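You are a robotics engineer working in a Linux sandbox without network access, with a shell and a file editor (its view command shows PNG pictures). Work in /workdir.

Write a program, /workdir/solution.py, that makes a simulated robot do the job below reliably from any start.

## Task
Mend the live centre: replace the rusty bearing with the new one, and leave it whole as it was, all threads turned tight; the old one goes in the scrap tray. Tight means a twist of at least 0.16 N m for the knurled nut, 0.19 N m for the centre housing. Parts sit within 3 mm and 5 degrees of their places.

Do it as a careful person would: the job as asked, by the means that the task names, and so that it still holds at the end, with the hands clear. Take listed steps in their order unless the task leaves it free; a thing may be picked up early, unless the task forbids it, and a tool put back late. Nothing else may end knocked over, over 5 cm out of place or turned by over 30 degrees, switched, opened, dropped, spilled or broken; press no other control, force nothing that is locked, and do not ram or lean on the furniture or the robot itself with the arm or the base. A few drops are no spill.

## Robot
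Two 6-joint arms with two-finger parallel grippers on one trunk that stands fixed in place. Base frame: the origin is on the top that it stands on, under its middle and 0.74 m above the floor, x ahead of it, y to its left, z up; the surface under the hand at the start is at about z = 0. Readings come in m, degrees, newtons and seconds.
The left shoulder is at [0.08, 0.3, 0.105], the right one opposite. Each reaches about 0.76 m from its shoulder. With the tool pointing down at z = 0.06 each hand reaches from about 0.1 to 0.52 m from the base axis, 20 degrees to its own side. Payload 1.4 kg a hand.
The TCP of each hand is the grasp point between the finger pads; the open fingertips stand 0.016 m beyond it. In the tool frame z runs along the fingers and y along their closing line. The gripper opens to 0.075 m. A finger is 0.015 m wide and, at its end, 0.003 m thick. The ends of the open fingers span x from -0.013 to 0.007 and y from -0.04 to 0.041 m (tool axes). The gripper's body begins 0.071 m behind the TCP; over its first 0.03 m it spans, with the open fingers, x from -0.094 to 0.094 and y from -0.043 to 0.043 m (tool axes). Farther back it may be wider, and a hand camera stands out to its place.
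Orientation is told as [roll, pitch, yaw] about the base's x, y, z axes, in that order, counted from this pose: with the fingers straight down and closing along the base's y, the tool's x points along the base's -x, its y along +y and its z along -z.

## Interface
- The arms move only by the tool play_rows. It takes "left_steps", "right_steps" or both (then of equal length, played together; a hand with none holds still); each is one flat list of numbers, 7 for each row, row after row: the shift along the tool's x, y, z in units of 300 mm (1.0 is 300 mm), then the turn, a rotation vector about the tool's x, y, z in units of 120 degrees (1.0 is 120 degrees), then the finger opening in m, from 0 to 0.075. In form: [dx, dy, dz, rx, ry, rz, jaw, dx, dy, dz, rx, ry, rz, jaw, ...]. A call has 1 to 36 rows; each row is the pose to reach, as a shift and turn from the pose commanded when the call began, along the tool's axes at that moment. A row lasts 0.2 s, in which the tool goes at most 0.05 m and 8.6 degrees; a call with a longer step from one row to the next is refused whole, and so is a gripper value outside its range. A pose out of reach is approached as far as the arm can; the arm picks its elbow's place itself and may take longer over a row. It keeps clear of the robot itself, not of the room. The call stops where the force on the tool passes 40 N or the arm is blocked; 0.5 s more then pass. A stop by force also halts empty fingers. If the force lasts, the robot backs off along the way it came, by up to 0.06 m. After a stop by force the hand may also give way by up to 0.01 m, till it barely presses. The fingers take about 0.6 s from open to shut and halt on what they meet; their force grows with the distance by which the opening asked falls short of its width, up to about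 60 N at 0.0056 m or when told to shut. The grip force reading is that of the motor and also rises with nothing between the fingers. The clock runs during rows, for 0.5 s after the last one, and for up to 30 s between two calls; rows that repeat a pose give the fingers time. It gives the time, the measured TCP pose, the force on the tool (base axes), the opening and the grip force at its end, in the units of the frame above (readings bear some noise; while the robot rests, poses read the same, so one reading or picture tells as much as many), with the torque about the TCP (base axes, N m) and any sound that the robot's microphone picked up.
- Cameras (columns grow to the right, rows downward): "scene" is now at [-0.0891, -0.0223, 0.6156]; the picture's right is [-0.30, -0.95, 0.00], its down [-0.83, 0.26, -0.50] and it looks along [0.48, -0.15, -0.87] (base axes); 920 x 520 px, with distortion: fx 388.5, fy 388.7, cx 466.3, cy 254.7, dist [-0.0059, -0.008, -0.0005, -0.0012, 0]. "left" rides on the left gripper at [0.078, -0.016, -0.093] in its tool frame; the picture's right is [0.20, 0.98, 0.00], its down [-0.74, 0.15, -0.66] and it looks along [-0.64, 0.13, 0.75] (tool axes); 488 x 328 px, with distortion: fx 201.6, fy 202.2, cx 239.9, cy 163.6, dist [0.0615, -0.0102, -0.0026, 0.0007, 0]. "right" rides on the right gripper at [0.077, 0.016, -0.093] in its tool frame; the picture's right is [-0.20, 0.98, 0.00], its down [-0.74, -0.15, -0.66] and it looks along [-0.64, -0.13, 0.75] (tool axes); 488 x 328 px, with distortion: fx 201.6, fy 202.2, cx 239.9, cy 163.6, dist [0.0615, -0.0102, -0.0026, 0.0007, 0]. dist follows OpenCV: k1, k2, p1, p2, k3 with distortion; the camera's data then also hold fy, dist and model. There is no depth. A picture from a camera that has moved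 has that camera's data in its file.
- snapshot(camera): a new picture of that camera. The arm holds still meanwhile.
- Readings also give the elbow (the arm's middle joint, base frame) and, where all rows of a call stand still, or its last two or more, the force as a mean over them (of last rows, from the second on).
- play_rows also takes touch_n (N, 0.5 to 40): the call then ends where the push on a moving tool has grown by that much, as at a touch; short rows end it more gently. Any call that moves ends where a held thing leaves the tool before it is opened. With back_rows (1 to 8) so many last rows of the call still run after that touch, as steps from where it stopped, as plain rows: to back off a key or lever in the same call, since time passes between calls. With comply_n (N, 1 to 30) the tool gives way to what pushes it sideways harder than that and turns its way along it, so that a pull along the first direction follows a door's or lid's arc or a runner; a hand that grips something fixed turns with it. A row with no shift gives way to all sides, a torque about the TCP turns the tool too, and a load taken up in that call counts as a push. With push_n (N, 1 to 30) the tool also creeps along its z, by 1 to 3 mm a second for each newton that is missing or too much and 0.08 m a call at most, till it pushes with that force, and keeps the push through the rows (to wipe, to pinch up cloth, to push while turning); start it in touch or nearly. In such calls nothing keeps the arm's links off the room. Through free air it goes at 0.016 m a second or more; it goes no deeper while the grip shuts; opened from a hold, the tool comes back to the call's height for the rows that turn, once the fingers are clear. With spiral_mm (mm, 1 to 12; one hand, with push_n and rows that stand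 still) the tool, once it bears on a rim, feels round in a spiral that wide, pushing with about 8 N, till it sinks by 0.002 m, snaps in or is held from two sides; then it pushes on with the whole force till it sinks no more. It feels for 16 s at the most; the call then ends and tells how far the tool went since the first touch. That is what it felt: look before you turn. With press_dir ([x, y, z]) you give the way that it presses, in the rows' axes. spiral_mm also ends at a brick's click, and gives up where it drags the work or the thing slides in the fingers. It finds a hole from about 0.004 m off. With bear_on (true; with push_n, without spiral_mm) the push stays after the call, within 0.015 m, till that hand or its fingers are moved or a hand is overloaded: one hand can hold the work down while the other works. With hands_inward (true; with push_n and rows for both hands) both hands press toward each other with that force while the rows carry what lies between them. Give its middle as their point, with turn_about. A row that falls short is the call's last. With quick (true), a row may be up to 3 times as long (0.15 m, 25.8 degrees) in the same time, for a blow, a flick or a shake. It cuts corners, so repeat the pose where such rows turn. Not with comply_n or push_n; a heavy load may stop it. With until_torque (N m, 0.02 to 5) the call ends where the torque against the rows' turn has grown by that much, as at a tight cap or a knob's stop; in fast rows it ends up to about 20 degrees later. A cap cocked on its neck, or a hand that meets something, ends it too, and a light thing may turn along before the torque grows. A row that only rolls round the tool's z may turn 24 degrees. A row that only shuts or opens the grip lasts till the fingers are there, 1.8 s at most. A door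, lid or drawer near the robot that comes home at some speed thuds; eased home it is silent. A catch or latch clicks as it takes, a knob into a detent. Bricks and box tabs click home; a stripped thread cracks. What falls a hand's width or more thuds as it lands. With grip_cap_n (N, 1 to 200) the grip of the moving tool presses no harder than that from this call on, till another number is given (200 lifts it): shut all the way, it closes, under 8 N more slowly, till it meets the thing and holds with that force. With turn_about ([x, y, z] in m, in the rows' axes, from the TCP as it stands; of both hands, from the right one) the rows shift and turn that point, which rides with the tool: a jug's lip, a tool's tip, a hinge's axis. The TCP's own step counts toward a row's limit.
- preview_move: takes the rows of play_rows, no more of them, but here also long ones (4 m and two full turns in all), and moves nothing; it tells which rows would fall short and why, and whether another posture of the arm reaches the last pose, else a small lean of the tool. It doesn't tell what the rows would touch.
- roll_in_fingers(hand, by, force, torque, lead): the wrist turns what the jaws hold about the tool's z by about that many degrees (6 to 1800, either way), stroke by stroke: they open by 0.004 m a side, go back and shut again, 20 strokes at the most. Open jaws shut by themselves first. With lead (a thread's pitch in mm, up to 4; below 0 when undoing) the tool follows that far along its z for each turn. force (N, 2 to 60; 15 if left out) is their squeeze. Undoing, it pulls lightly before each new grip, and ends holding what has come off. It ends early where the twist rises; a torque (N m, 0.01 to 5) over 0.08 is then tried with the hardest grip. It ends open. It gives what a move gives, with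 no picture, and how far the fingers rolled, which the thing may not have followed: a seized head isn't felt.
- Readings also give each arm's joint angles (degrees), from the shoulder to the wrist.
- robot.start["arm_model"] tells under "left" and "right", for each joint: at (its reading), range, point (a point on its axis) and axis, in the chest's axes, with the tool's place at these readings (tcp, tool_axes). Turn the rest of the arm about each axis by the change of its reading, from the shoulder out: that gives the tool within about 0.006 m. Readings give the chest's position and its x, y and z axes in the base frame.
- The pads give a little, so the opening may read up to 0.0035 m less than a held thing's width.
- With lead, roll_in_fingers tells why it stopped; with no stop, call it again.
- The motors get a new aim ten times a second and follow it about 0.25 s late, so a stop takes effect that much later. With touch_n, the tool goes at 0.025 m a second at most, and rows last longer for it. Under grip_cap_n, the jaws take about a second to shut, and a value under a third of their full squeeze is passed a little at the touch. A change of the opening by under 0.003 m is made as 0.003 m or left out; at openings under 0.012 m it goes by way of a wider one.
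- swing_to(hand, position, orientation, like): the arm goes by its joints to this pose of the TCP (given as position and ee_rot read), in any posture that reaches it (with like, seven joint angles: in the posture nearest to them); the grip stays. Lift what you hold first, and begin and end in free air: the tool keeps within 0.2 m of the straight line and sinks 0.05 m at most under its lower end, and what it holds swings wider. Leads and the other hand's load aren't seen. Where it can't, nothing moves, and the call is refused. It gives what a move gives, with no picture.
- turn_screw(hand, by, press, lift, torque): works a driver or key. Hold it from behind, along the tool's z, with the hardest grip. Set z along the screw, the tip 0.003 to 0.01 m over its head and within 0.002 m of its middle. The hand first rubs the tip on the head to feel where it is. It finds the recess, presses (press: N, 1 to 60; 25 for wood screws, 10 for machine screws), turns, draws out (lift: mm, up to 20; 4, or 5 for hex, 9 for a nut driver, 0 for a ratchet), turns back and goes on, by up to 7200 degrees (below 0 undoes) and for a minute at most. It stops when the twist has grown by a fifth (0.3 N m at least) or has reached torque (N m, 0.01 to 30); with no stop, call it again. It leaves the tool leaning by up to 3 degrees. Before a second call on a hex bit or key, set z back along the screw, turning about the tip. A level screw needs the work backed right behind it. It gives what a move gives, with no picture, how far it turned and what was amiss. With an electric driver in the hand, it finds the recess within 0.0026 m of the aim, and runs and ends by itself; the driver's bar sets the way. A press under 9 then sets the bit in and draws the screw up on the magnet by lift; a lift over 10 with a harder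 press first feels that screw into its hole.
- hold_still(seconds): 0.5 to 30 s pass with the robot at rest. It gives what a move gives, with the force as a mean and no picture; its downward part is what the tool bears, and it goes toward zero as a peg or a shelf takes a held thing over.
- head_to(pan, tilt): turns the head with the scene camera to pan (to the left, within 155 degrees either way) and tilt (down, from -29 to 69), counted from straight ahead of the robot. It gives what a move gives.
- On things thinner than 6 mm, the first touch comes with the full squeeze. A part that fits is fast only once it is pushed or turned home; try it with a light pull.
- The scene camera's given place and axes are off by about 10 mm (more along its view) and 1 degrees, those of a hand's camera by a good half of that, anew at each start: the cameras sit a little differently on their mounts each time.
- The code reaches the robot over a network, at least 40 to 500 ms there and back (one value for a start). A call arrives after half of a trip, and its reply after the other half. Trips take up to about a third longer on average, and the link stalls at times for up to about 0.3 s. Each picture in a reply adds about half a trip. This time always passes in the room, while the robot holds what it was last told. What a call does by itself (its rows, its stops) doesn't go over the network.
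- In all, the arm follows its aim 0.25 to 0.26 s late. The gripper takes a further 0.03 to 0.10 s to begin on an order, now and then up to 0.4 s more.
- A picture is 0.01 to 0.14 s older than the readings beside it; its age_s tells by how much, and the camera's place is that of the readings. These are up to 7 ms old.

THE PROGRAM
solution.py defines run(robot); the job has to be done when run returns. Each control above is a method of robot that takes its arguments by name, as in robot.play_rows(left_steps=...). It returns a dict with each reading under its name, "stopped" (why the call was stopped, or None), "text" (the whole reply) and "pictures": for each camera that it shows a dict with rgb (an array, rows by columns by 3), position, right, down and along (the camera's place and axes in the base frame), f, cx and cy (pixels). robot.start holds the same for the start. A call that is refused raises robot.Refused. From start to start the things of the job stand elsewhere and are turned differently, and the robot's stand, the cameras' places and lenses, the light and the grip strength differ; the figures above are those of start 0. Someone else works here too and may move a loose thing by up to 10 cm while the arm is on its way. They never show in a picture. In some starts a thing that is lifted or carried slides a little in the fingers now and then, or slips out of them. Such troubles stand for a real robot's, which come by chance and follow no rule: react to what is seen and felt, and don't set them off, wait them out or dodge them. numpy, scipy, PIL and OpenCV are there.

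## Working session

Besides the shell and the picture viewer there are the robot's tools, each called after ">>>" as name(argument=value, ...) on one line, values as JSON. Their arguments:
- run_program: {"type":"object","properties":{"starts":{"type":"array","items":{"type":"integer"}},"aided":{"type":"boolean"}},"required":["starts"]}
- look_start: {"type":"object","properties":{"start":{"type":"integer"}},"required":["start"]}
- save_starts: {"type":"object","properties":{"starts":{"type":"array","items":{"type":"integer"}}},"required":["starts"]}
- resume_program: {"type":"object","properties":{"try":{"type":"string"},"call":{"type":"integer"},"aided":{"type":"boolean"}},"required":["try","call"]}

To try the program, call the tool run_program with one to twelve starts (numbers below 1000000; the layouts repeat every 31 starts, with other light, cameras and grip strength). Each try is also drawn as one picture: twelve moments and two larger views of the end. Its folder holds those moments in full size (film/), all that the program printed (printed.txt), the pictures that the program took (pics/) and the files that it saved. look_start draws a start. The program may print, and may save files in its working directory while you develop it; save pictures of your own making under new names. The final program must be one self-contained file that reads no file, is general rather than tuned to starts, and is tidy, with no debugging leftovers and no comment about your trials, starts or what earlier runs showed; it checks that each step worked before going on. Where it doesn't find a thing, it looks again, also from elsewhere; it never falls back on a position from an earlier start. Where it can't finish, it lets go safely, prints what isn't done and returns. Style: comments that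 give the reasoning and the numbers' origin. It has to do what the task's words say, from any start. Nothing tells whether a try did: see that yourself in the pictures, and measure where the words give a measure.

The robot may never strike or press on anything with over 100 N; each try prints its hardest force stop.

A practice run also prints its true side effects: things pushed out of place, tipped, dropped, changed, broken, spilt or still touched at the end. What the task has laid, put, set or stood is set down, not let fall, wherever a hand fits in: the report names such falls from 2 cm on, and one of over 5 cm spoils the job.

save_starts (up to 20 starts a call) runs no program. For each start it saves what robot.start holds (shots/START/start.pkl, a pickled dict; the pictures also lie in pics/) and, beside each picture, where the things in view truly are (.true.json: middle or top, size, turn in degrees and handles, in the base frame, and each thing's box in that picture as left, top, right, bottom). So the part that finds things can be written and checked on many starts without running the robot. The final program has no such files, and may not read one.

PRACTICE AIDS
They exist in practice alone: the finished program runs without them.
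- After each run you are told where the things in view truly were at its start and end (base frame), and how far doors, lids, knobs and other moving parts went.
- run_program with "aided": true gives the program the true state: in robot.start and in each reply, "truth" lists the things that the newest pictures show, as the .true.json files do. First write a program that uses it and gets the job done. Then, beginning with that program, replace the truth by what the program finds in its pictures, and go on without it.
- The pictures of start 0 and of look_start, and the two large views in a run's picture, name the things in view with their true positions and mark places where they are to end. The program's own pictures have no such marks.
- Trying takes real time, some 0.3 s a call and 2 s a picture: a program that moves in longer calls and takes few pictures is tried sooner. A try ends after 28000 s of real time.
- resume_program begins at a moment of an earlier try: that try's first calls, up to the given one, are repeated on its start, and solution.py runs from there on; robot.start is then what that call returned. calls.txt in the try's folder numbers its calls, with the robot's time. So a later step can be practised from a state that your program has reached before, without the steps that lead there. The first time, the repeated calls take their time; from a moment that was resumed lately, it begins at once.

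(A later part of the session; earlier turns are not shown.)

```bash
cd /workdir; cat dev/src/c_space.py dev/src/e_things.py
```

```text
from b_arm import *


# ---------------------------------------------------------------- keeping clear

# Balls [x, y, z, radius] in the tool frame that cover the half-open fingers with their long heels,
# the gripper's body, the camera on its rod and the wrist (from the cameras' pictures of the hand).
# This is the right hand; the left one is its mirror image.
HAND = np.array([[x, side * y, z, r] for x, y, z, r in [
    (-0.002, 0.026, 0.010, 0.006), (-0.010, 0.026, -0.010, 0.015), (-0.036, 0.032, -0.038, 0.020),
    (-0.008, 0.038, -0.052, 0.020), (-0.072, 0.035, -0.056, 0.021), (-0.068, 0.016, -0.088, 0.027),
    (-0.016, 0.018, -0.080, 0.026)] for side in (-1, 1)]
    + [[-0.044, 0, -0.125, 0.032], [-0.044, 0, -0.170, 0.036], [0.086, 0.016, -0.103, 0.018], [0.04, 0.008, -0.112, 0.012]])
BULKY = np.flatnonzero(HAND[:, 2] < -0.05)  # the balls that must also stay off the table
ALONG_LINKS = np.maximum(0, 1 - np.abs(np.arange(0.5, 2.1, 0.25)[:, None] - np.arange(4)))
AMPLE = 0.03                                # more room than this is not sought


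def block(at, half=(0, 0), radius=0.0, top=0.0, yaw=0.0, lean=0.0, bottom=-1.0):
    """An obstacle: an upright box with rounded sides, whose front (-y) may lean back."""
    return np.array([at[0], at[1], yaw, *half, radius, bottom, top, lean])


# The robot's fixed parts.  The mast leans back over its round base; a foot blocks up to its pedestal's top.
MAST = [block((0, 0), radius=0.05, top=0.051), block((-0.054, 0), (0, 0.088), 0.028, 0.8, 90, 21.5)]
FOOT, FOOT_TOP = (0.035, 0.100), 0.058
# The robot keeps wider of itself than the balls would.  To about 5 mm, preview_move keeps these corners
# of the shut fingers, the gripper and the camera out of the shapes in self_clearance.
CORNERS = np.array([[x, side * y, z] for side in (-1, 1) for x, y, z in [
    (15, 5, -5), (0, 16, -5), (-54, 15, -11), (9, 21, -35), (-29, 23, -35), (9, 31, -61), (-32, 35, -61), (-91, 38, -61)]]
    + [[-103, 32, -66], [-110, -18, -80], [0, 47, -75], [0, -47, -75], [110, 13, -134], [95, 38, -119], [88, 4, -110]]) / 1000
USUAL_SPAN = 0.053                          # the opening that is reckoned with, unless it is known to be less


def distances(points, blocks):
    """From each point (last axis but one) to each block (last axis)."""
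    x, y, yaw, half_x, half_y, radius, bottom, top, lean = np.array(blocks, np.float32).T
    points = points.astype(np.float32)
    dx, dy, z = points[..., :1] - x, points[..., 1:2] - y, points[..., 2:]
    u, v = np.abs(dx * cosd(yaw) + dy * sind(yaw)) - half_x, dy * cosd(yaw) - dx * sind(yaw)
    v = np.maximum(v - half_y, z * sind(lean) - (v + half_y) * cosd(lean))
    beside = np.hypot(np.maximum(u, 0), np.maximum(v, 0)) - radius
    return np.hypot(np.maximum(beside, 0), np.maximum(np.maximum(z - top, bottom - z), 0))


def spread(arm, points, fingers, by):
    """This arm's own set of points of the right hand, with the first ones moved apart by so much."""
    points = points.copy()
    points[:fingers, 1] += np.sign(points[:fingers, 1]) * by / 2
    points[:, 1] *= -np.sign(arm.base[1])
    return points


def self_clearance(arm, q):
    """The hand's room to the mast, the feet, the shoulders and its own upper arm."""
    corners, bones = apply(arm.chain.forward(q), spread(arm, CORNERS, 16, arm.span)), arm.chain.skeleton(q)
    off, upper = corners - bones[..., :1, :], bones[..., 1:2, :] - bones[..., :1, :]
    along = np.clip((off * upper).sum(-1, keepdims=True) / arm.chain.links[0] ** 2, 0, 1)
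    from_foot = stack(corners[..., 0], np.abs(corners[..., 1]), corners[..., 2]) - np.r_[np.abs(arm.base), 0]
    beyond = np.abs(from_foot) - [*FOOT, 0.076]
    return np.minimum.reduce([norm(beyond.clip(min=0)) + beyond.max(-1).clip(max=0) - 0.001, norm(from_foot - 0.099 * UP) - 0.064,
                              norm(off - along * upper) - 0.045, distances(corners, MAST).min(-1)]).min(-1) - arm.berth


def body(arm, q):
    """The centres and radii of the balls that cover the arm and what it holds."""
    balls = spread(arm, HAND, 10, arm.span - USUAL_SPAN)
    if arm.held:
        balls = np.vstack([balls, np.c_[apply(arm.grasp, arm.held.balls[:, :3]), arm.held.balls[:, 3]]])
    bones = arm.chain.skeleton(q)
    # The motor of joint 5 stands out from the wrist, square to the last link.
    motor = bones[..., 3, :] + 0.85 * np.cross(bones[..., 3, :] - bones[..., 2, :], about(2, q[..., 0])[..., 1])
    centres = np.concatenate([apply(arm.chain.forward(q), balls[:, :3]), ALONG_LINKS @ bones, motor[..., None, :]], -2)
    return centres, np.r_[balls[:, 3], [0.04] * (len(ALONG_LINKS) + 1)]


def clearance(arm, poses, blocks, give=90):
    """The least room round the arm at each pose; -1 if out of reach or leaning by `give` to reach."""
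    readings = arm.joints(poses)
    tool = arm.placed(readings, arm.error)
    q = arm.chain.joints(tool)
    centres, radii = body(arm, q)
    room = (distances(centres, blocks).min(-1) - radii).min(-1)
    over_table = (centres[..., 2] - radii)[..., BULKY].min(-1)
    able = ((readings > arm.chain.limits[0] + 1.8) & (readings < arm.chain.limits[1] - 1.8)).all(-1)
    able &= readings[..., 2] > arm.chain.crook + 15     # a straight elbow cannot place the hand
    able &= (tool * tool_frame(poses))[..., :3, 2].sum(-1) > cosd(give)
    # The robot refuses by its readings, but bumps where it truly is.
    return np.where(able, np.minimum.reduce([room, over_table, self_clearance(arm, readings), self_clearance(arm, q)]), -1)


def placing(point, in_tool, yaw, tilt):
    """The poses that put a point of the tool frame at a point of the world."""
    R = tool_frame(stack(0, 0, 0, yaw, tilt))[..., :3, :3]
    return stack(*np.moveaxis(point - R @ in_tool, -1, 0), yaw, tilt)


def stances(arm, points, in_tool, blocks, tilts=(0,), yaws=np.arange(-110, 111, 5), give=3, tilted=0):
    """For each set of points (last axes: n by 3), the best [yaw, tilt] to visit them, and its room.

    At each point the hand may be `tilted` by so much more.
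    """
    yaw, tilt = lattice(yaws, tilts).T
    absolute = arm.bearing_to(points[..., :1, :]) + yaw
    poses = placing(points[..., None, :, :], in_tool, absolute[..., None], tilt[:, None] + tilted)
    room = clearance(arm, poses, blocks, give).min(-1)
    # With room enough, an upright hand in line with the arm is the most exact.
    score = np.minimum(room, AMPLE) + 2 * np.minimum(room, 0.01) - 4e-5 * np.abs(yaw - arm.whim) - 4e-4 * np.abs(tilt - tilts[0])
    for bad in arm.barred:
        score -= 0.02 * ((norm(poses[..., :3] - bad[:3]) < 0.04) & (norm(wrap(poses[..., 3:] - bad[3:]) * [1, 2.5]) < 22)).any(-1)
    best = np.argmax(score, -1)[..., None]
    return stack(*(np.take_along_axis(np.broadcast_to(v, room.shape), best, -1)[..., 0] for v in (absolute, tilt, room)))


def route(arm, goal, blocks, pace=1.0, keep_tilt=False):
    """Rows of poses from here to the goal by way of two corners, found by random search."""
    ahead = arm.chain.limits[:, 0].mean()

    def polar(pose):
        bearing = wrap(arm.bearing_to(pose) - ahead) + ahead
        return np.array([bearing, norm(pose[:2] - arm.base), pose[2], wrap(pose[3] - bearing), pose[4]])

    def paths(corners, n):
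        knots = np.concatenate([np.broadcast_to(ends[:1], (len(corners), 1, 5)), corners,
                                np.broadcast_to(ends[1:], (len(corners), 1, 5))], 1)
        weights = np.maximum(0, 1 - np.abs(np.linspace(0, 3, 3 * n + 1)[:, None] - np.arange(4)))
        bearing, r, z, yaw, tilt = np.moveaxis(weights @ knots, -1, 0)
        poses = stack(arm.base[0] + r * cosd(bearing), arm.base[1] + r * sind(bearing), z, yaw + bearing, tilt)
        room = clearance(arm, poses, blocks, 4 if keep_tilt else 90)
        steps = np.diff(poses, axis=1)
        # A row goes 0.055 m or 16 degrees in the open, less where it is tight.
        slow = np.clip(AMPLE / np.maximum(room[:, 1:], 1e-4), 1, 2.5)
        return poses, room, np.maximum(norm(steps[..., :3]) / 0.055, norm(steps[..., 3:]) / 16) * slow

    ends = np.array([polar(arm.pose), polar(goal)])
    best = np.linspace(*ends, 4)[1:3]
    spread = np.array([12, 0.05, 0.04, 30, 0 if keep_tilt else 8])
    tries = np.array([best] + [np.c_[ends[:, :2], np.maximum(ends[:, 2], z), ends[:, 3:]] for z in np.arange(0.06, 0.36, 0.03)])
    for scale in (1, 1.5, 0.6, 0.3, 2, 1, 0.5, 0.25):
        poses, room, rows = paths(tries, 10)
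        floor = np.minimum(poses[:, 0, 2], poses[:, -1, 2])[:, None].clip(max=0.05)
        lack = np.maximum(1 - room / AMPLE, 0).clip(max=3) + 50 * np.maximum(floor - poses[..., 2], 0)
        k = np.argmin(rows.sum(1) + (3 * lack[:, 1:] ** 2 * (rows + 0.1)).sum(1))
        best, least = tries[k], min(room[k, 0], room[k, -1], AMPLE)
        if room[k].min() > least - 0.002 and (k == 0 or scale < 1) or room[k].min() > least / 2 and scale < 0.5:
            break
        tries = best + RANDOM.normal(size=(120, 2, 5)) * spread * scale
        tries[0] = best
    poses, room, rows = (v[0] for v in paths(best[None], 30))
    if room.min() < min(room[0], room[-1], 0.002) - 0.002 or room[-1] < -0.5:
        raise Trouble("there is no clear way for the arm")
    clock = np.r_[0, np.cumsum(rows + 1e-6)] / pace
    n = int(clock[-1]) + 2
    speed = np.minimum(np.minimum(np.arange(n) + 1, n - np.arange(n) - 0.3), 2)     # eased at both ends
    return stack(*(np.interp(np.cumsum(speed) / speed.sum() * clock[-1], clock, column) for column in poses.T))
from d_vision import *


# ---------------------------------------------------------------- the things, as measured in pictures

PITCH = 0.0015                              # of both threads
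SHOULDER, SHAFT_TOP = 0.114, 0.126          # between these heights the shaft is the nut's thinner thread
TIP = 0.016                                 # the fingertips stand this far beyond the TCP
PLATE, PLATE_TOP = (0.045, 0.062), 0.010
CLAMP, CLAMP_TOP = (0.026, 0.032), 0.034
TRAY, TRAY_TOP, TRAY_FLOOR = (0.065, 0.050), 0.025, 0.004
LEAFLET, LEAFLET_TOP, LEAFLET_LEAN = (0.210, 0.0755), 0.265, 29.5     # a sheet that leans back over its foot
LEAFLET_HEEL = 0.042                        # the foot goes this much farther back
BORE = 0.008
BEVEL = 0.00015                             # a ring's rounded edges show so far inside its corners


@dataclass(eq=False)
class Part:
    """A ring of the stack.  Its frame is in the middle of its underside."""
    name: str
    radius: float
    height: float
    seat: float                             # the height of its underside when it is in place
    tint: tuple                             # of the band halfway across its top
    band: tuple = None                      # a polished ring mirrors the table but for this band of its top
    drop: float = 0                         # the band's colour goes so far down the sides
    turns: float = 0                        # of its thread
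    turned: float = 0                       # how many of them are undone
    mounted: bool = True                    # on the shaft
    spot: np.ndarray = None                 # where it was last seen on the table
    shift: np.ndarray = None                # how far off the axis it seemed to be when it was on it
    sure: bool = True                       # false after a fall, until the fingers have had it again
    weight, taper = 0.0, 0.0

    @property
    def balls(self):
        return np.c_[circle(self.radius - 0.006, self.height / 2, 4), [0.007] * 4]

    @property
    def width(self):
        return 2 * self.radius

    def fall_on_shaft(self):
        self.spot, self.mounted, self.turned, self.sure = None, True, self.turns, False

    def blocks(self, at):
        return [block(at, radius=self.radius, top=at[2] + self.height)]

    def shape(self, ground=TABLE, on_shaft=False):
        r, h = self.radius, self.height
        inner, outer = self.band or (BORE, r)
        far = 115 if on_shaft else 172      # the shaft hides the far side
        if self.band:
            edges = [arc(outer, h - self.drop, -75, 75, 12, HUE), arc(outer, h, 95, far, 6, HUE), arc(outer, h, -far, -95, 6, HUE)]
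            if inner > BORE + 0.001 or not on_shaft:
                edges.append(arc(inner, h, -75, 75, 7, HUE, (-1, 0)))
            if not on_shaft:
                edges.append(arc(inner, h - self.drop, 110, 250, 6, HUE, (-1, 0)))
        else:
            edges = [arc(r - BEVEL, BEVEL, -80, 80, 14, ground), arc(r - BEVEL, h - BEVEL, -70, 70, 5, ANY),
                     arc(r - BEVEL, h - BEVEL, 95, far, 7, ground), arc(r - BEVEL, h - BEVEL, -far, -95, 7, ground)]
        # A flat top may mirror the dark hand or a lamp, so its lightness says little.
        return Shape(lambda eye: np.vstack(edges), circle((inner + outer) / 2, h, 12, -far, far), self.tint, (0.95, 0.3, 0.15), round=True)


class Housing(Part):
    weight, taper, width = 7.5, 0.008, 0.0237      # the width is the shank's, where it is held
    SHANK, BAND, BODY = 0.011, (0.051, 0.079), 0.093

    @property
    def balls(self):
        return np.array([[0, 0, z, self.radius + 0.003] for z in (0.02, 0.05, 0.08)])

    def blocks(self, at):
        return [block(at, radius=self.radius, top=at[2] + self.BODY), block(at, radius=self.SHANK, top=at[2] + self.height)]

    def shape(self, ground=TABLE, on_shaft=False):
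        r, (low, high) = self.radius, self.BAND

        def outline(eye):
            return np.vstack([flanks(eye, r, low, high, 8, DARK), arc(r, low, -70, 70, 14, DARK, (0, -1)),
                              arc(r, high, -70, 70, 14, DARK, (0, 1)), arc(self.SHANK, self.height, 0, 330, 12, ANY),
                              flanks(eye, self.SHANK, self.BODY + 0.01, self.height, 8, ANY)])
        spots = np.vstack([circle(r, z, 5, -60, 60) for z in (low + 0.007, high - 0.007)])
        return Shape(outline, spots, self.tint, round=True)


def parts():
    """The housing, the rings from the top down as the leaflet shows them, and the new bearing."""
    return [Housing("centre housing", 0.0235, 0.156, 0.046, (-1.0, -0.1, -0.03), turns=3.3),
            Part("knurled nut", 0.0147, 0.012, 0.115, (-0.8, -0.36, -0.09), turns=6.1),
            Part("green seal", 0.014, 0.008, 0.106, (-0.3, -0.47, 0.45)),
            Part("red bearing", 0.016, 0.009, 0.097, (-0.25, 0.38, -0.35), band=(0.0105, 0.0133)),
            Part("distance ring", 0.012, 0.008, 0.089, (-0.9, -0.3, -0.08)),
            Part("thrust race", 0.016, 0.012, 0.077, (-0.1, -0.3, -0.07), band=(0.0082, 0.0158), drop=0.0027),
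            Part("brass spacer", 0.013, 0.014, 0.063, (-0.2, 0.8, 0.22)),
            Part("rusty bearing", 0.0175, 0.011, 0.052, (-0.8, 0.25, -0.1)),
            Part("new bearing", 0.0175, 0.011, 0.052, (-0.2, -0.82, -0.11), band=(0.0106, 0.0148), mounted=False)]


def fixture_outline(eye):
    """The dark plate and the bright top of the clamp, where the live centre does not hide them."""
    column = [block((0, 0), radius=0.026, top=0.14), block((0, 0), radius=0.013, top=0.2)]
    clamp = block((0, 0), CLAMP, 0.002, CLAMP_TOP + 0.001)
    return np.vstack([unhidden(box_outline(eye, PLATE, PLATE_TOP, 0, 16, TABLE), eye, column + [clamp]),
                      unhidden(box_outline(eye, CLAMP, CLAMP_TOP, CLAMP_TOP, 10, LIGHT), eye, column)])


def on_leaflet(across, up):
    """A point of the leaflet's front, whose frame has its y pointing away from the reader."""
    return stack(across * LEAFLET[0], (2 * up - 1) * LEAFLET[1], up * LEAFLET_TOP)


def leaflet_outline(eye):
    edges = [straight(on_leaflet(-1, 0), on_leaflet(1, 0), (0, -1, 0), 24, TABLE, 0.02)]
    for side in (-1, 1):                    # seen from beyond its end, a side stands before the foot
        kind = LIGHT if side * eye[0] > LEAFLET[0] else TABLE
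        edges.append(straight(on_leaflet(side, 0), on_leaflet(side, 0.55), (side, 0, 0), 12, kind))
    return np.vstack(edges)


def feet_outline(eye):
    """The robot's two foot plates, without the stretches that the arms hide."""
    edges = box_outline(eye, FOOT, 0.002, 0.002, 20, TABLE)
    edges = edges[(edges[:, 1] > 0.05) | (edges[:, 0] < -0.03) & (edges[:, 1] < -0.04)]
    edges[:, :2] += (0.06, -0.3)
    return np.vstack([edges, edges * [1, -1, 1, 1, -1, 1, 1, -1, 1, 1]])


def finger_points(opening, side, points):
    """Points of a finger, given in mm with y counted from its pad."""
    return (np.array(points) / 1000 + [0, opening / 2, 0]) * [1, side, 1]


def fingers_outline(opening):
    edges = []
    for side in (-1, 1):
        tip, pad, heel, back, knee, root = finger_points(opening, side, [
            (5.1, 2.8, 16), (5.1, 0, 16), (-7.7, 0, 16), (-42.8, 1.5, -25), (5.1, 7.6, -10.9), (5.1, 21.9, -45)])
        out = np.array([0, side, 0])
        edges += [straight(tip, knee, out, 10, DARK), straight(knee, root, out, 14, DARK), straight(tip, pad, UP, 3, DARK, 0.35),
                  straight(pad, heel, -out, 4, DARK, 0.25), straight(heel, back, -out, 14, DARK)]
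    return np.vstack(edges)


FINGER_HULLS = ([(5, 3, 16), (5, 0, 16), (-8, 0, 16), (5, 7.6, -11), (-43, 1.5, -25), (5, 0, -25)],
                [(5, 7.6, -11), (5, 0, -11), (-43, 1.5, -25), (6, 30, -60), (6, 0, -60), (-60, 3, -60)],
                [(-70, -40, -60), (-70, 20, -60), (10, 20, -60), (10, -40, -60), (20, 20, -100), (20, -40, -100)])
FIXTURE = Shape(fixture_outline, lattice([-0.03, 0, 0.03], [-0.052, 0.052], [PLATE_TOP]) * [0.8, 0.9, 1], (-0.7, -0.37, -0.08))
SCRAP_TRAY = Shape(lambda eye: box_outline(eye, np.subtract(TRAY, 0.0015), TRAY_TOP, 0.002, 10, TABLE),
                   lattice([-0.048, 0, 0.048], [-0.034, 0, 0.034], [0.015]), (-0.3, 0.85, -0.15), (0.5, 0.35, 0.15))
LEAFLET_FRONT = Shape(leaflet_outline, on_leaflet(*lattice(np.linspace(-0.93, 0.93, 8), [0.03, 0.3, 0.65]).T), (0.35, -0.2, -0.05), (0.35, 0.13, 0.08))
```

```bash
cd /workdir; cat dev/src/d_vision.py
```

```text
from c_space import *


# ---------------------------------------------------------------- seeing

# What an outline point expects: any change, a darker or a lighter inside, bare table outside,
# or the thing's own hue inside.
ANY, DARK, LIGHT, TABLE, HUE = 0, 1, -1, 2, 3
# A tint is the log of a colour over the table's, as lightness, red against blue, and green.
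# Taken so, it is the same under every light and colour cast.
TINT_AXES = np.array([[1 / 3, 1 / 3, 1 / 3], [1, 0, -1], [-0.5, 1, -0.5]], np.float32)


def likeness(tints, tint, slack):
    return np.exp(-0.5 * (((tints - np.float32(tint)) / np.float32(slack)) ** 2).sum(-1))


class View:
    """A picture with the frame of its camera."""

    def __init__(self, picture):
        axes, _, turn = np.linalg.svd(np.array([picture[k] for k in ("right", "down", "along")], float).T)
        self.frame = frame(np.array(picture["position"], float), axes @ turn)
        self.focal = np.array([picture["f"], picture.get("fy", picture["f"])])
        self.centre = np.array([picture["cx"], picture["cy"]])
        self.lens = picture.get("dist", [0] * 5)
        self.rgb = cv2.GaussianBlur(picture["rgb"].astype(np.float32), (0, 0), 0.6)
        self.tints = np.log(cv2.GaussianBlur(self.rgb, (0, 0), 0.6) + 8) @ TINT_AXES.T
        self.layers = np.dstack([self.tints, np.zeros_like(self.tints[..., 0])])    # fourth: is it table?
        self.open = np.ones(self.rgb.shape[:2], np.float32)                         # 0 behind the hand

    def pixels(self, points):
        """Where points of the camera's frame show."""
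        depth = np.maximum(points[..., 2], 1e-3)
        x, y = points[..., 0] / depth, points[..., 1] / depth
        k1, k2, p1, p2, k3 = self.lens
        r = np.minimum(x * x + y * y, 3)
        gain = 1 + r * (k1 + r * (k2 + r * k3))
        return stack(x * gain + 2 * p1 * x * y + p2 * (r + 2 * x * x),
                     y * gain + 2 * p2 * x * y + p1 * (r + 2 * y * y)) * self.focal + self.centre

    def project(self, points):
        return self.pixels(apply(inverse(self.frame), points))

    def sample(self, image, pixels):
        flat = pixels.reshape(-1, 2).astype(np.float32)
        rows = np.resize(flat, (len(flat) // 1000 + 1, 1000, 2))    # remap wants a picture's shape
        values = cv2.remap(image, rows, None, cv2.INTER_LINEAR, borderMode=cv2.BORDER_CONSTANT)
        return values.reshape(-1, *image.shape[2:])[:len(flat)].reshape(pixels.shape[:-1] + image.shape[2:])

    def shows(self, pixels):
        return self.sample(cv2.erode(self.open, np.ones((5, 5)), borderValue=0), pixels) > 0.5

    def hide(self, points):
        """Marks the hull of these points of the camera's frame as hidden."""
        cv2.fillConvexPoly(self.open, cv2.convexHull(self.pixels(points).clip(-4e3, 4e3).astype(np.int32)), 0)

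    def learn_table(self, points, usual=None):
        """Takes the table's colour from points of which most lie on it; too few leave the usual one."""
        pixels = self.project(points)
        pixels = pixels[self.shows(pixels)][:150]
        self.table = np.median(self.sample(self.tints, pixels), 0) if len(pixels) > 15 or usual is None else usual
        self.layers[..., :3] = self.tints - self.table
        self.layers[..., 3] = likeness(self.layers[..., :3], (-0.15, -0.01, 0), (0.55, 0.10, 0.055))

    def outline(self, placed, edges):
        """The pixels of outline points and their outward normals in the picture."""
        at, along, out = (self.pixels(apply(placed, edges[:, :3] + 1e-4 * step))
                          for step in (0, edges[:, 3:6], edges[:, 6:9]))
        normal = (along - at)[..., ::-1] * [1, -1]
        normal *= (np.sign(((out - at) * normal).sum(-1)) / (norm(normal) + 1e-12))[..., None]
        return at, normal

    def nearest_edges(self, at, normal, kind, hue, reach):
        """How many pixels along each normal the best edge lies, and how strong it is."""
        t = np.arange(-reach - 1, reach + 1.01, 0.5)
        line, beside = at[:, None] + normal[:, None] * t[:, None], (normal[:, ::-1] * [1, -1])[:, None]
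        profile = sum(self.sample(self.rgb, line + k * beside) for k in (-1, 0, 1)) / 3
        slope, t, kind = profile[:, 2:] - profile[:, :-2], t[2:-2], kind[:, None]
        rise = np.select([np.abs(kind) == 1, kind == HUE], [kind * slope.mean(-1), -slope @ (hue @ TINT_AXES)], np.sqrt((slope ** 2).mean(-1)))
        before, peak, after = rise[:, :-2], rise[:, 1:-1], rise[:, 2:]
        merit = np.sqrt(np.maximum(peak, 0)) * np.exp(-(t / reach) ** 2) * (peak >= before) * (peak > after)
        best = np.arange(len(at)), merit.argmax(1)
        shift = t[best[1]] + 0.25 * (before - after)[best] / np.minimum((before - 2 * peak + after)[best], -1e-6)
        found = (merit[best] > 0) & (peak[best] > 2.5)                  # grain stays below 2.5 grey levels
        return np.where(found, shift, 0), np.where(found, peak[best], 0)


def straight(a, b, out, n, kind, margin=0.08):
    """Outline points, as rows of place, direction, outward direction and kind."""
    a, b = np.array(a, float), np.array(b, float)
    return np.c_[a + (b - a) * np.linspace(margin, 1 - margin, n)[:, None], np.tile([*(b - a) / norm(b - a), *out, kind], (n, 1))]


def circle(radius, z, n, first=0, last=None):
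    angles = np.linspace(first, first + 360 - 360 / n if last is None else last, n)
    return stack(radius * cosd(angles), radius * sind(angles), z)


def arc(radius, z, first, last, n, kind, out=(1, 0)):
    radial = circle(1, 0, n, first, last)
    return np.c_[radial * radius + z * UP, np.cross(UP, radial), radial * out[0] + UP * out[1], np.full(n, kind)]


def flanks(eye, radius, bottom, top, n, kind):
    angle = np.degrees(np.arccos(radius / max(norm(eye[:2]), radius)))
    return np.vstack([straight(e * radius + UP * bottom, e * radius + UP * top, e, n, kind)
                      for e in circle(1, 0, 2, -angle, angle)])


def box_outline(eye, half, top, bottom, n, kind):
    """Against its ground a box shows the lower edges of its near sides and the upper of the others."""
    sides = []
    for k, out in enumerate(circle(1, 0, 4)):
        middle = out * half[k % 2] + UP * (bottom if eye @ out > half[k % 2] else top)
        along = np.cross(UP, out) * half[1 - k % 2]
        sides.append(straight(middle - along, middle + along, out, n, kind))
    return np.vstack(sides)


def unhidden(edges, eye, blocks):
    rays = edges[:, None, :3] + (eye - edges[:, None, :3]) * np.linspace(0.02, 0.6, 30)[:, None]
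    return edges[distances(rays, blocks).min((1, 2)) > 0]


@dataclass
class Shape:
    """How a thing looks: its outline as seen from an eye point, and spots of a known tint."""
    outline: callable
    spots: np.ndarray = None
    tint: tuple = (0, 0, 0)
    slack: tuple = (0.5, 0.3, 0.15)
    round: bool = False

    @property
    def hue(self):
        return np.r_[0, self.tint[1:]] / max(norm(self.tint[1:]), 1e-6)

    def facing(self, placed):
        """A round thing's frame is turned so that its x points to the camera."""
        if not self.round:
            return placed
        eye = -(placed[..., None, :3, 3] @ placed[..., :3, :3])[..., 0, :]
        return placed @ frame(np.zeros(3), about(2, atand(eye[..., 1], eye[..., 0])))


@dataclass
class Match:
    values: np.ndarray
    doubt: np.ndarray
    outline: float                          # the share of the outline that lies on an edge
    contrast: float                         # 1 if all of it parts the colours that it should
    colour: float                           # 1 if all spots have the right tint

    def __str__(self):  #DEV
        return f"[{self.merit:.2f}: o{self.outline:.2f} c{self.contrast:.2f} t{self.colour:.2f}] {np.round(self.values, 4).tolist()}"  #DEV
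  #DEV
    @property
    def merit(self):
        return min(self.outline, 1.5 * self.contrast, 2 * self.colour)


def colour_score(view, shape, placed):
    if shape.spots is None:
        return np.ones(placed.shape[:-2])
    pixels = view.pixels(apply(placed, shape.spots))
    shown = view.shows(pixels)
    like = likeness(view.sample(view.layers, pixels)[..., :3], shape.tint, shape.slack)
    return (like * shown).sum(-1) / np.maximum(shown.sum(-1), len(shape.spots) / 2)


def contrast_score(view, shape, edges, placed, gap):
    at, normal = view.outline(placed, edges)
    step = view.sample(view.layers, at + gap * normal) - view.sample(view.layers, at - gap * normal)
    kind, shown = edges[:, 9], view.shows(at)
    score = np.select([kind == TABLE, kind == ANY, kind == HUE],
                      [step[..., 3] / 0.8, norm(step[..., :3]) / 0.5, -step[..., :3] @ shape.hue / (0.55 * norm(shape.tint[1:]) + 1e-6)],
                      kind * step[..., 0] / 0.5)
    return (score.clip(-1, 1) * shown).sum(-1) / np.maximum(shown.sum(-1), len(edges) / 2)


def match(view, shape, place, guess, doubt, gap=3.0, tries=600):
    """Fits a shape to the picture; place(values) gives its frames in the camera's.

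    A random search within the doubt (a covariance, or deviations) finds it to a pixel or two;
    least squares on the nearest edges, weighed against the guess, then settles it.
    """
    doubt = np.diag(np.square(doubt)) if np.ndim(doubt) == 1 else doubt
    values, trust, root = np.array(guess, float), np.linalg.inv(doubt), np.linalg.cholesky(doubt)

    def edges_at(values):
        return shape.outline(inverse(shape.facing(place(values)))[:3, 3])

    for scale, share in ((1.3, 1), (0.5, 0.8), (0.2, 0.6)):
        some = values + scale * RANDOM.normal(size=(int(tries * share ** 2), len(values))) @ root.T
        some[0] = values
        placed = shape.facing(place(some))
        score = contrast_score(view, shape, edges_at(values), placed, max(gap * share, 1.3)) + 0.5 * colour_score(view, shape, placed)
        values = some[np.argmax(score - 0.006 * ((some - guess) @ trust * (some - guess)).sum(1))]
    for reach in (gap + 0.5, gap, 2, 1.5, 1.5):
        edges = edges_at(values)
        at, normal = view.outline(shape.facing(place(values)), edges)
        shown = view.shows(at)
        shift, strength = view.nearest_edges(at, normal, edges[:, 9], shape.hue, reach)
        # Neighbours err alike, so an outline counts as 40 points good to half a pixel.
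        weight = shown * np.minimum(strength / 10, 1) / (1 + (shift / (0.25 * reach + 0.1)) ** 2) * 40 / len(edges) / 0.25
        steps = 1e-3 * np.sqrt(np.diag(doubt))
        shifted = view.pixels(apply(shape.facing(place(values + np.diag(steps))), edges[:, :3]))
        slopes = ((shifted - at) * normal).sum(-1) / steps[:, None]
        after = np.linalg.inv(slopes * weight @ slopes.T + trust)
        values = values + after @ (slopes * weight @ shift - trust @ (values - guess))
    placed, on_edge = shape.facing(place(values)), (np.abs(shift) < 0.8) & (strength > 0) & shown
    view.drawn = getattr(view, "drawn", []) + [(at[shown], on_edge[shown])]  #DEV
    return Match(values, after, on_edge.sum() / max(shown.sum(), len(edges) / 2),
                 float(contrast_score(view, shape, edges, placed, gap)), float(colour_score(view, shape, placed)))


def standing(view):
    """place() for things that stand upright at [x, y, z, yaw]."""
    return lambda v: inverse(view.frame) @ frame(v[..., :3], about(2, v[..., 3]))


def sweep(view, shape, places, doubt, gap=2.0, keep=3):
    """The best match among many [x, y, z, yaw]; they are sifted by colour, then by outline."""
    place, edges = standing(view), shape.outline(np.array([0.2 * shape.round, 0, 0.5]))
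    ground = edges[edges[:, 9] == TABLE][::3]
    ground = ground[:, :3] + (0.006 + 1.5 * doubt[0]) * ground[:, 6:9] if len(ground) else shape.spots * [2.3, 2.3, 0]

    def sift(some):
        placed = shape.facing(place(some))
        return colour_score(view, shape, placed) * view.sample(view.layers[..., 3], view.pixels(apply(placed, ground))).mean(-1)

    colour = np.concatenate([sift(some) for some in np.array_split(places, len(places) // 20000 + 1)])
    order = np.argsort(-colour)[:2000]
    places = places[order]
    score = contrast_score(view, shape, edges, shape.facing(place(places)), gap + 0.5) + colour[order]
    matches = []
    for _ in range(keep):
        best = places[np.argmax(score)]
        matches.append(match(view, shape, place, best, doubt, gap, tries=300))
        score[norm(places[:, :2] - best[:2]) < 0.02] = -9
    return max(matches, key=lambda m: m.outline + m.contrast + 2 * m.colour)
```

```bash
cd /workdir; cat dev/src/f_bench.py
```

```text
from e_things import *


# ---------------------------------------------------------------- the bench: where things are

TIPS_POINT = np.array([-0.001, 0, TIP])     # between the fingertips, in the tool frame
TCP = np.zeros(3)
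TILTS = (0, -10, 10, -20, 20, -30, 30, -34)
SURE = 0.5                                  # the least merit of a match that is believed


class Bench:
    """Knows what stands where, looks for things, and takes the arms past them."""

    def __init__(self, robot):
        self.robot = robot
        self.arms = [Arm(robot, side) for side in ("left", "right")]
        self.parts = parts()
        self.housing, self.nut, *self.rings, self.rusty, self.new = self.parts
        self.fixture = self.tray = self.leaflet = None      # [x, y, z, yaw]
        self.arm = self.helper = self.free = self.wall = None
        self.stowed = set()

    # -- obstacles and ways

    def other(self, arm):
        return self.arms[arm is self.arms[0]]

    @property
    def sheet(self):
        return block(self.leaflet, LEAFLET, 0, LEAFLET_TOP, self.leaflet[3], LEAFLET_LEAN)

    def blocks(self, arm, without=()):
        other = self.other(arm)
        found = [*MAST, *(block(a.base, FOOT, 0, FOOT_TOP) for a in self.arms),
                 block(other.base - [0.06, 0], (0.06, 0), 0.065 + arm.berth, 0.7),                 # the folded arm
                 block(other.base + [0.1, 0], (0.12, 0), 0.09, 0.7, bottom=0.35),
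                 block(self.fixture, PLATE, 0, PLATE_TOP, self.fixture[3]),
                 block(self.fixture, CLAMP, 0, CLAMP_TOP, self.fixture[3]), self.sheet, self.wall]
        if self.tray is not None and "tray" not in without:
            found.append(block(self.tray, TRAY, 0, TRAY_TOP, self.tray[3]))
        if "shaft" not in without:
            found += [block(self.fixture, radius=0.022, top=0.052), block(self.fixture, radius=BORE, top=SHAFT_TOP)]
        for part in self.parts:
            at = self.place_of(part)
            if at is not None and part not in without and not (part.mounted and "shaft" in without):
                found += part.blocks(at)
        return found

    def place_of(self, part):
        if any(arm.held is part for arm in self.arms):
            return None
        return self.on_axis(part.seat + part.turned * PITCH) if part.mounted else part.spot

    def on_axis(self, z):
        return np.r_[self.fixture[:2], z]

    def seeming_axis(self, part, z):
        """Where a held part seems to be when it is on the axis; a ring goes by the last three that were gauged."""
        gauged = [part] if part is self.housing else [*self.rings, self.new]
        return self.on_axis(z) + np.median([p.shift for p in gauged if p.shift is not None][:3] or [TCP], 0)

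    def least_tilt(self):
        """Over the shaft joint 4 may run out; a ring that is to stay level there is held with this tilt."""
        arm = self.arm
        upright = np.r_[self.on_axis(SHAFT_TOP + 0.027), arm.bearing_to(self.fixture), 0]
        return max(pose_of(arm.placed(arm.joints(upright), arm.error))[4], 0)

    def stance(self, arm, points, in_tool, without=(), **options):
        yaw, tilt, room = stances(arm, np.array(points), in_tool, self.blocks(arm, without), **options)
        say(f"  stance yaw_rel {wrap(yaw-arm.bearing_to(np.array(points[0]))):.0f} tilt {tilt:.0f} room {room*1000:.0f}")  #DEV
        if room < -0.003 - arm.berth:       # the balls stand out so far beyond the true hand
            raise Trouble("the hand has no room there")
        return yaw, tilt

    def go(self, arm, pose, **options):
        """Takes one arm to a pose, once the other is out of its way."""
        self.stow(self.other(arm))
        self.stowed.discard(arm)
        arm.at_shaft = False
        self.travel(arm, pose, **options)

    def travel(self, arm, pose, **options):
        heavy = arm.held is self.housing    # it would swing in the fingers if it were tipped or hurried
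        poses = route(arm, pose, self.blocks(arm), 0.6 if heavy else 1.0, heavy)
        for leg in np.split(poses, [-5] if heavy and len(poses) > 8 else []):   # a halt to feel if it has slid
            done = arm.follow(leg, **options)
            self.check_hold(arm)
            if not done and norm(arm.pose[:3] - leg[-1, :3]) > 0.015:
                raise Trouble("the arm was stopped on its way")

    def check_hold(self, arm):
        if arm.held and not arm.has(arm.held, slid=True):
            raise Trouble(f"the {arm.held.name} slipped out")
        if arm.held is self.housing and abs(arm.opening - arm.pinch) > 0.0009:  # 1 cm along its taper
            raise Trouble("it slid in the fingers")

    def stow(self, *arms):
        """Folds arms up and back, over their own feet and out of the head camera's view."""
        for arm in (a for a in arms if a not in self.stowed):
            # Never turned outward: there it would hide the table, or meet a wall.
            inward = -np.sign(arm.base[1])
            bearing = inward * np.clip(inward * arm.bearing_to(arm.pose), 0, 15)
            self.travel(arm, np.r_[arm.base + 0.22 * about(2, bearing)[:2, 0], 0.41, bearing, 65], jaw=min(arm.jaw, 0.04), rest=1)
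            self.stowed.add(arm)

    # -- pictures

    def head_view(self, picture):
        """The robot's own feet show how the head camera truly sits."""
        view = View(picture)
        view.learn_table(np.vstack([circle(r, 0, 25, -110, 110) for r in (0.07, 0.085, 0.1)]))     # round the mast
        for arm in self.arms:
            for centre, radius in zip(*body(arm, arm.q)):
                view.hide(apply(inverse(view.frame), centre + 0.7 * radius * lattice(*[[-1, 1]] * 3)))
        told = view.frame
        feet = match(view, Shape(feet_outline), lambda x: inverse(told @ nudge(x)), np.zeros(6),
                     [0.008, 0.008, 0.014, 0.014, 0.014, 0.014], gap=4, tries=2500)
        say("  feet", feet)  #DEV
        if feet.merit > SURE:
            view.frame = told @ nudge(feet.values)
        keep_view(view, "head")  #DEV
        return view

    def head_look(self, pan=0):
        self.robot.head_to(pan=pan, tilt=62)
        return self.head_view(self.robot.snapshot(camera="scene")["pictures"]["scene"])

    def survey(self):
        """A head picture of the whole table."""
        self.stow(*self.arms)
        return self.head_look()

    def look(self, arm):
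        picture = self.robot.snapshot(camera=arm.side)["pictures"][arm.side]
        view = View(picture)
        # The joints may have crept since the last reply; the picture tells where they stood.
        arm.take_in(arm.chain.joints(view.frame @ inverse(arm.told_camera)))
        view.frame, to_camera = arm.tool @ arm.camera, inverse(arm.camera)
        for side in (-1, 1):
            for hull in FINGER_HULLS:
                view.hide(apply(to_camera, finger_points(arm.opening, side, hull)))
        spots = self.free[distances(np.linspace(self.free, view.frame[:3, 3], 15), [self.sheet]).min((0, 2)) > 0]
        view.learn_table(spots[norm(spots - view.frame[:3, 3]).argsort()], arm.table)
        arm.table = view.table
        keep_view(view, arm.side)  #DEV
        return view

    def hide_held(self, arm, view):
        if arm.held:
            corners = np.vstack([circle(arm.held.radius + 0.001, z, 12) for z in (-0.001, arm.held.height + 0.001)])
            view.hide(apply(inverse(arm.camera) @ arm.grasp, corners))

    def find_camera(self, arm, picture, opening):
        """The fingers' outline shows how the hand camera truly sits on the gripper."""
        view, edges = View(picture), fingers_outline(opening)
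        told = arm.told_camera = inverse(arm.chain.forward(arm.q)) @ view.frame
        fingers = match(view, Shape(lambda eye: edges), lambda x: inverse(told @ nudge(x)), np.zeros(6),
                        [0.004, 0.004, 0.008, 0.006, 0.006, 0.006], gap=4, tries=3000)
        say("  fingers", arm.side, fingers)  #DEV
        arm.camera, arm.table = told @ nudge(fingers.values), np.median(view.tints, (0, 1))
        return fingers.outline > 0.7

    def sight_fixture(self, arm):
        """Looks, and corrects the arm's joint offsets by where the fixture shows."""
        view = self.look(arm)
        clear = view.open.copy()
        self.hide_held(arm, view)
        fixture = frame(self.fixture[:3], about(2, self.fixture[3]))
        for widen in (1, 5):
            doubt = arm.doubt + np.diag((widen * arm.DRIFT) ** 2)
            seen = match(view, FIXTURE, lambda e: inverse(arm.placed(arm.q, e) @ arm.camera) @ fixture, arm.steady, doubt,
                         gap=4, tries=500 if arm.calibrated and widen == 1 else 3000)
            if seen.merit > SURE and seen.outline > 0.7:
                before = arm.pose  #DEV
                arm.learn(seen.values, doubt, seen.doubt)
                say("  fixture", str(seen)[:26], arm.error * ([1] * 6 + [1e3] * 3 + [1, 1]), "shift", (arm.pose - before) * [1e3, 1e3, 1e3, 1, 1])  #DEV
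                view.frame, view.open = arm.tool @ arm.camera, clear
                return view
            say("  fixture NOT SEEN", seen)  #DEV
        raise Trouble("the fixture does not show in the hand camera")

    def fit_held(self, arm, view, guess, doubt, tries=1200):
        """The held part's frame in the tool's, and the share of its outline that bears this out."""
        seen = match(view, arm.held.shape(ANY), lambda x: inverse(arm.camera) @ guess @ nudge(x), np.zeros(6), doubt, tries=tries)
        say("  held", arm.held.name, seen, tint_of(view, arm.held.shape(ANY), inverse(arm.camera) @ guess @ nudge(seen.values)))  #DEV
        return guess @ nudge(seen.values), seen.outline     # its colour says little in the hand's shadow

    def sight_taken(self, arm, height_doubt):
        """The camera looks down at 40 degrees, so it cannot tell ahead from up.  While the ring still
        lies on the table its height is known, and a picture tells where it sits across the pads."""
        grasp, share = self.fit_held(arm, self.look(arm), arm.taken, [0.0025, 0.0005, height_doubt, 0.005, 0.005, 0.001])
        if share > 0.6:
            arm.grasp = arm.taken = grasp
        say("  taken", arm.grasp[:3, 3] * 1000)  #DEV

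    def sight_held(self, arm, view):
        """Measures how far the held part has slid down; the housing may also have swung between the pads."""
        heavy = arm.held is self.housing
        grasp, share = self.fit_held(arm, view, arm.taken, [0.003, 0.0005, 0.002, 0.005, 0.07, 0.001] if heavy else
                                     [0.0004, 0.0003, 0.003, 0.005, 0.01, 0.001])
        if heavy and (share < 0.8 or abs(arm.opening - arm.pinch) > 0.0009):
            wider = self.fit_held(arm, view, arm.grasp, [0.012, 0.001, 0.02, 0.01, 0.15, 0.001], 6000)
            if wider[1] > max(share + 0.1, 0.65):
                grasp, share = wider
                arm.taken = grasp
        if share > 0.65:
            arm.grasp = grasp
        arm.pinch = arm.opening
        say("  grasp", arm.grasp[:3, 3] * 1000, "level at", round(level_tilt(arm), 1))  #DEV
        check_held(arm)  #DEV

    def gauge(self, arm):
        """Half a pixel at the plate is millimetres at the shaft's top.  A held ring that is round the
        shaft is known to be on its axis, so it shows how far the camera is out up there."""
        arm.line(arm.pose)
        self.sight_fixture(arm)
        arm.held.shift = arm.held_at - self.on_axis(arm.held_at[2])
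        say("  gauged", arm.held.name, arm.held.shift * 1000)  #DEV
        check_held(arm)  #DEV

    def sight_mounted(self, part, view):
        """How far from its expected place a part on the shaft shows; None if it does not show there."""
        at, shape = self.place_of(part), part.shape(ANY, on_shaft=True)
        seen = match(view, shape, standing(view), [*at, 0], [0.0015, 0.0015, 0.002, 1], tries=1000)
        say("  mounted", part.name, seen, "off", (seen.values[:3] - at) * 1000, tint_of(view, shape, standing(view)(seen.values)))  #DEV
        return seen.values[:3] - at if seen.merit > 0.6 and norm(seen.values[:2] - at[:2]) < 0.004 else None

    # -- finding things

    def map_table(self):
        for arm in self.arms:
            self.find_camera(arm, self.robot.start["pictures"][arm.side], arm.opening)
        # The hands start close to the leaflet, so it is found before they move.
        if not (self.spy_work(self.head_view(self.robot.start["pictures"]["scene"]))
                or any(self.spy_work(self.head_look(pan)) for pan in (0, 25, -25, 50, -50))):
            raise Trouble("the live centre or its leaflet is not to be seen")
        # The plate lies square to the wall, which is somewhere behind the leaflet and both hands.
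        out = about(2, self.fixture[3])[:, 0]
        out = out * np.sign(out @ (self.leaflet[:3] - self.fixture[:3]))
        corners = apply(frame(self.leaflet[:3], about(2, self.leaflet[3])), stack([-LEAFLET[0], LEAFLET[0]], LEAFLET[1] + LEAFLET_HEEL, 0))
        depth = max((corners @ out).max(), *((body(arm, arm.q)[0] @ out).max() + 0.06 for arm in self.arms))
        self.wall = block(out * (depth + 0.5), (0.5, 2), 0, 2, self.fixture[3])
        self.arm, self.helper = sorted(self.arms, key=lambda arm: norm(arm.base - self.fixture[:2]))
        view = self.survey()
        self.spy_work(view)
        # Parts are put only where 45 mm round about is bare table.
        spots = lattice(np.arange(-0.15, 0.5, 0.015), np.arange(-0.75, 0.75, 0.015), [0])
        around = np.vstack([circle(r, 0, 12) for r in (0.01, 0.028, 0.045)])
        self.free = spots[view.sample(view.layers[..., 3], view.project(spots[:, None] + around)).min(1) > 0.55]
        self.spy_tray(view)
        self.spy(self.new, view)

    def spy_work(self, view):
        """Finds the fixture and the leaflet, anywhere in front of the robot."""
        places = lattice(np.arange(-0.15, 0.55, 0.008), np.arange(-0.7, 0.7, 0.008), [0], np.arange(0, 180, 15))
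        fixture = sweep(view, FIXTURE, places, [0.004, 0.004, 0.001, 5], gap=2.5)
        places = lattice(np.arange(0.15, 0.65, 0.012), np.arange(-0.5, 0.5, 0.025), [0], np.arange(-170, 11, 4))
        leaflet = sweep(view, LEAFLET_FRONT, places, [0.012, 0.02, 0.001, 3], gap=3.5)
        say("  fixture", fixture, "\n  leaflet", leaflet)  #DEV
        if min(fixture.merit, leaflet.merit) > SURE:
            self.fixture, self.leaflet = fixture.values * [1, 1, 0, 1], leaflet.values * [1, 1, 0, 1]
        return min(fixture.merit, leaflet.merit) > SURE

    def spy_tray(self, view):
        places = lattice(np.arange(-0.1, 0.65, 0.012), np.arange(-0.75, 0.75, 0.012), [0], np.arange(0, 180, 15))
        seen = sweep(view, SCRAP_TRAY, places, [0.008, 0.008, 0.004, 7], gap=4)
        say("  tray", seen)  #DEV
        if seen.colour > 0.55 and seen.outline > 0.4:
            self.tray = seen.values
            return True
        return False

    def spy(self, part, view):
        """Searches all that a picture shows of the table, but for the places of the other parts."""
        places = lattice(np.arange(-0.2, 0.6, 0.004), np.arange(-0.8, 0.8, 0.004), [0], [0])
        places = places[view.shows(view.project(places[:, :3] + part.height / 2 * UP))]
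        for other in self.parts:
            if other is not part and other.spot is not None:
                places = places[norm(places[:, :2] - other.spot[:2]) > 0.02]
        far = view.frame[2, 3] > 0.5
        seen = sweep(view, part.shape(), places, [0.003, 0.003, 0.001, 1], gap=1.5 if far else 2.5)
        say("  spy", part.name, seen, tint_of(view, part.shape(), standing(view)(seen.values)))  #DEV
        if seen.merit > SURE:
            part.spot = seen.values[:3] * [1, 1, 0]
        return seen.merit > SURE

    def watch(self):
        """Someone may move the housing, the one loose thing that is tall enough to be in the arm's way."""
        part = self.housing
        if part.spot is not None:
            view = self.head_look()
            if view.shows(view.project(part.spot + circle(part.radius, np.mean(part.BAND), 8))).all():
                seen = match(view, part.shape(), standing(view), [*part.spot[:2], 0, 0], [0.007, 0.007, 0.002, 1], gap=2)
                say("  watch", seen)  #DEV
                if seen.merit < SURE:
                    self.spy(part, view)

    def is_bare(self, arm, view, spot):
        """Whether the table is empty for 35 mm round a spot, as far as it shows past the held part."""
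        self.hide_held(arm, view)
        pixels = view.project(spot + np.vstack([circle(r, 0, int(r * 1500)) for r in np.arange(0.005, 0.036, 0.005)]))
        table = view.sample(view.layers[..., 3], pixels)[view.shows(pixels)]
        say("  bare", len(table), [int((table < t).sum()) for t in (0.02, 0.05, 0.1, 0.2, 0.3, 0.5)])  #DEV
        return (table < 0.05).sum() < 6     # even half a ring covers more of the 207 points

    def search(self, spy, name, near, height=0.16):
        """Looks with the hand from here, with the head, and with the hand from all over the table."""
        print(f"Looking for the {name}.")
        for arm in self.arms:
            if arm not in self.stowed and spy(self.look(arm)):
                return
        if spy(self.survey()):
            return
        posts = lattice(np.arange(-0.08, 0.4, 0.14), np.arange(-0.63, 0.7, 0.14), [height])
        posts = posts[norm(posts[:, None, :2] - self.free[:, :2]).min(1) < 0.07]
        for post in posts[norm(posts[:, :2] - near[:2]).argsort()][:10]:
            try:
                self.go(self.arm, placing(post, TCP, *self.stance(self.arm, [post], TCP, give=20)), rest=1)
            except Trouble:
                continue
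            if spy(self.look(self.arm)):
                return
        raise Trouble(f"the {name} is not to be found")

    # -- choosing places

    def free_spots(self, arms, apart):
        """Bare spots within reach, and how far each is from where the arms work with ease."""
        spots = self.free
        for arm in arms:
            spots = spots[np.abs(norm(spots[:, :2] - arm.base) - 0.28) < 0.13]
            spots = spots[distances(spots + 0.001 * UP, self.blocks(arm)).min(1) > apart]
        return spots, sum(np.maximum(np.abs(norm(spots[:, :2] - arm.base) - 0.29) - 0.08, 0)
                          + 0.003 * np.maximum(np.abs(arm.bearing_to(spots)) - 80, 0) for arm in arms)

    def ring_spots(self, arms, count=1):
        """The handiest free spots: near the fixture, with room to put a ring and take it again."""
        spots, strain = self.free_spots(arms, 0.045)
        cost = norm(spots - self.fixture[:3]) + 3 * strain
        spots, cost = spots[cost.argsort()][:200], np.sort(cost)[:200]
        room = AMPLE
        for arm in arms:
            yaw, _, spare = stances(arm, spots[:, None] + np.outer([0.002, 0.04], UP), TIPS_POINT, self.blocks(arm), yaws=np.arange(-60, 61, 30)).T
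            room, cost = np.minimum(room, spare), cost + 0.0007 * np.abs(yaw - arm.bearing_to(spots))
        cost += 8 * (AMPLE - room)
        chosen = []
        for k in cost.argsort():
            if len(chosen) < count and room[k] > 0.005 and all(norm(spots[k] - c) > 0.06 for c in chosen):
                chosen.append(spots[k])
        if not chosen:
            raise Trouble("there is no free place on the table")
        return chosen

    def housing_spot(self, arm, tilt):
        """The housing topples at a touch, so it goes where the arm will keep farthest from it."""
        held, arm.held = arm.held, None
        ends = self.ring_spots([arm], 7) + [p[:3] for p in (self.tray, self.new.spot) if p is not None]
        ways = np.linspace(self.on_axis(0.16), np.array(ends) + 0.02 * UP, 6)
        poses = stack(*np.moveaxis(ways, -1, 0), arm.bearing_to(ways), 0).reshape(-1, 5)
        swing = stack(*self.on_axis(0.13), arm.bearing_to(self.fixture) + np.linspace(-120, 120, 12), 0)
        centres, radii = body(arm, arm.chain.joints(tool_frame(np.r_[poses, swing])))
        arm.held = held
        spots, strain = self.free_spots([arm], 0.07)
        spare = np.array([(distances(centres, self.housing.blocks(spot)).min(-1) - radii).min(-1) for spot in spots]).clip(max=0.07)
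        room = stances(arm, spots[:, None] + np.outer([0, 0.06, 0.07], UP), arm.grasp[:3, 3], self.blocks(arm), tilts=(tilt,),
                       yaws=np.arange(-40, 41, 20), tilted=[0, 0, -20])[:, 2]
        score = 3 * room.clip(max=0.02) + spare.min(1) + 2 * spare.mean(1) - 0.04 * norm(spots - self.fixture[:3]) - 0.3 * strain
        if not len(spots) or room[score.argmax()] < 0:
            raise Trouble("there is no free place for the housing")
        say("  housing spot", spots[score.argmax()], room[score.argmax()], spare[score.argmax()].min())  #DEV
        return spots[score.argmax()]


def level_tilt(arm):
    """The tilt of the tool at which the held part is level."""
    return float(atand(-arm.grasp[0, 2], -arm.grasp[2, 2]))
```

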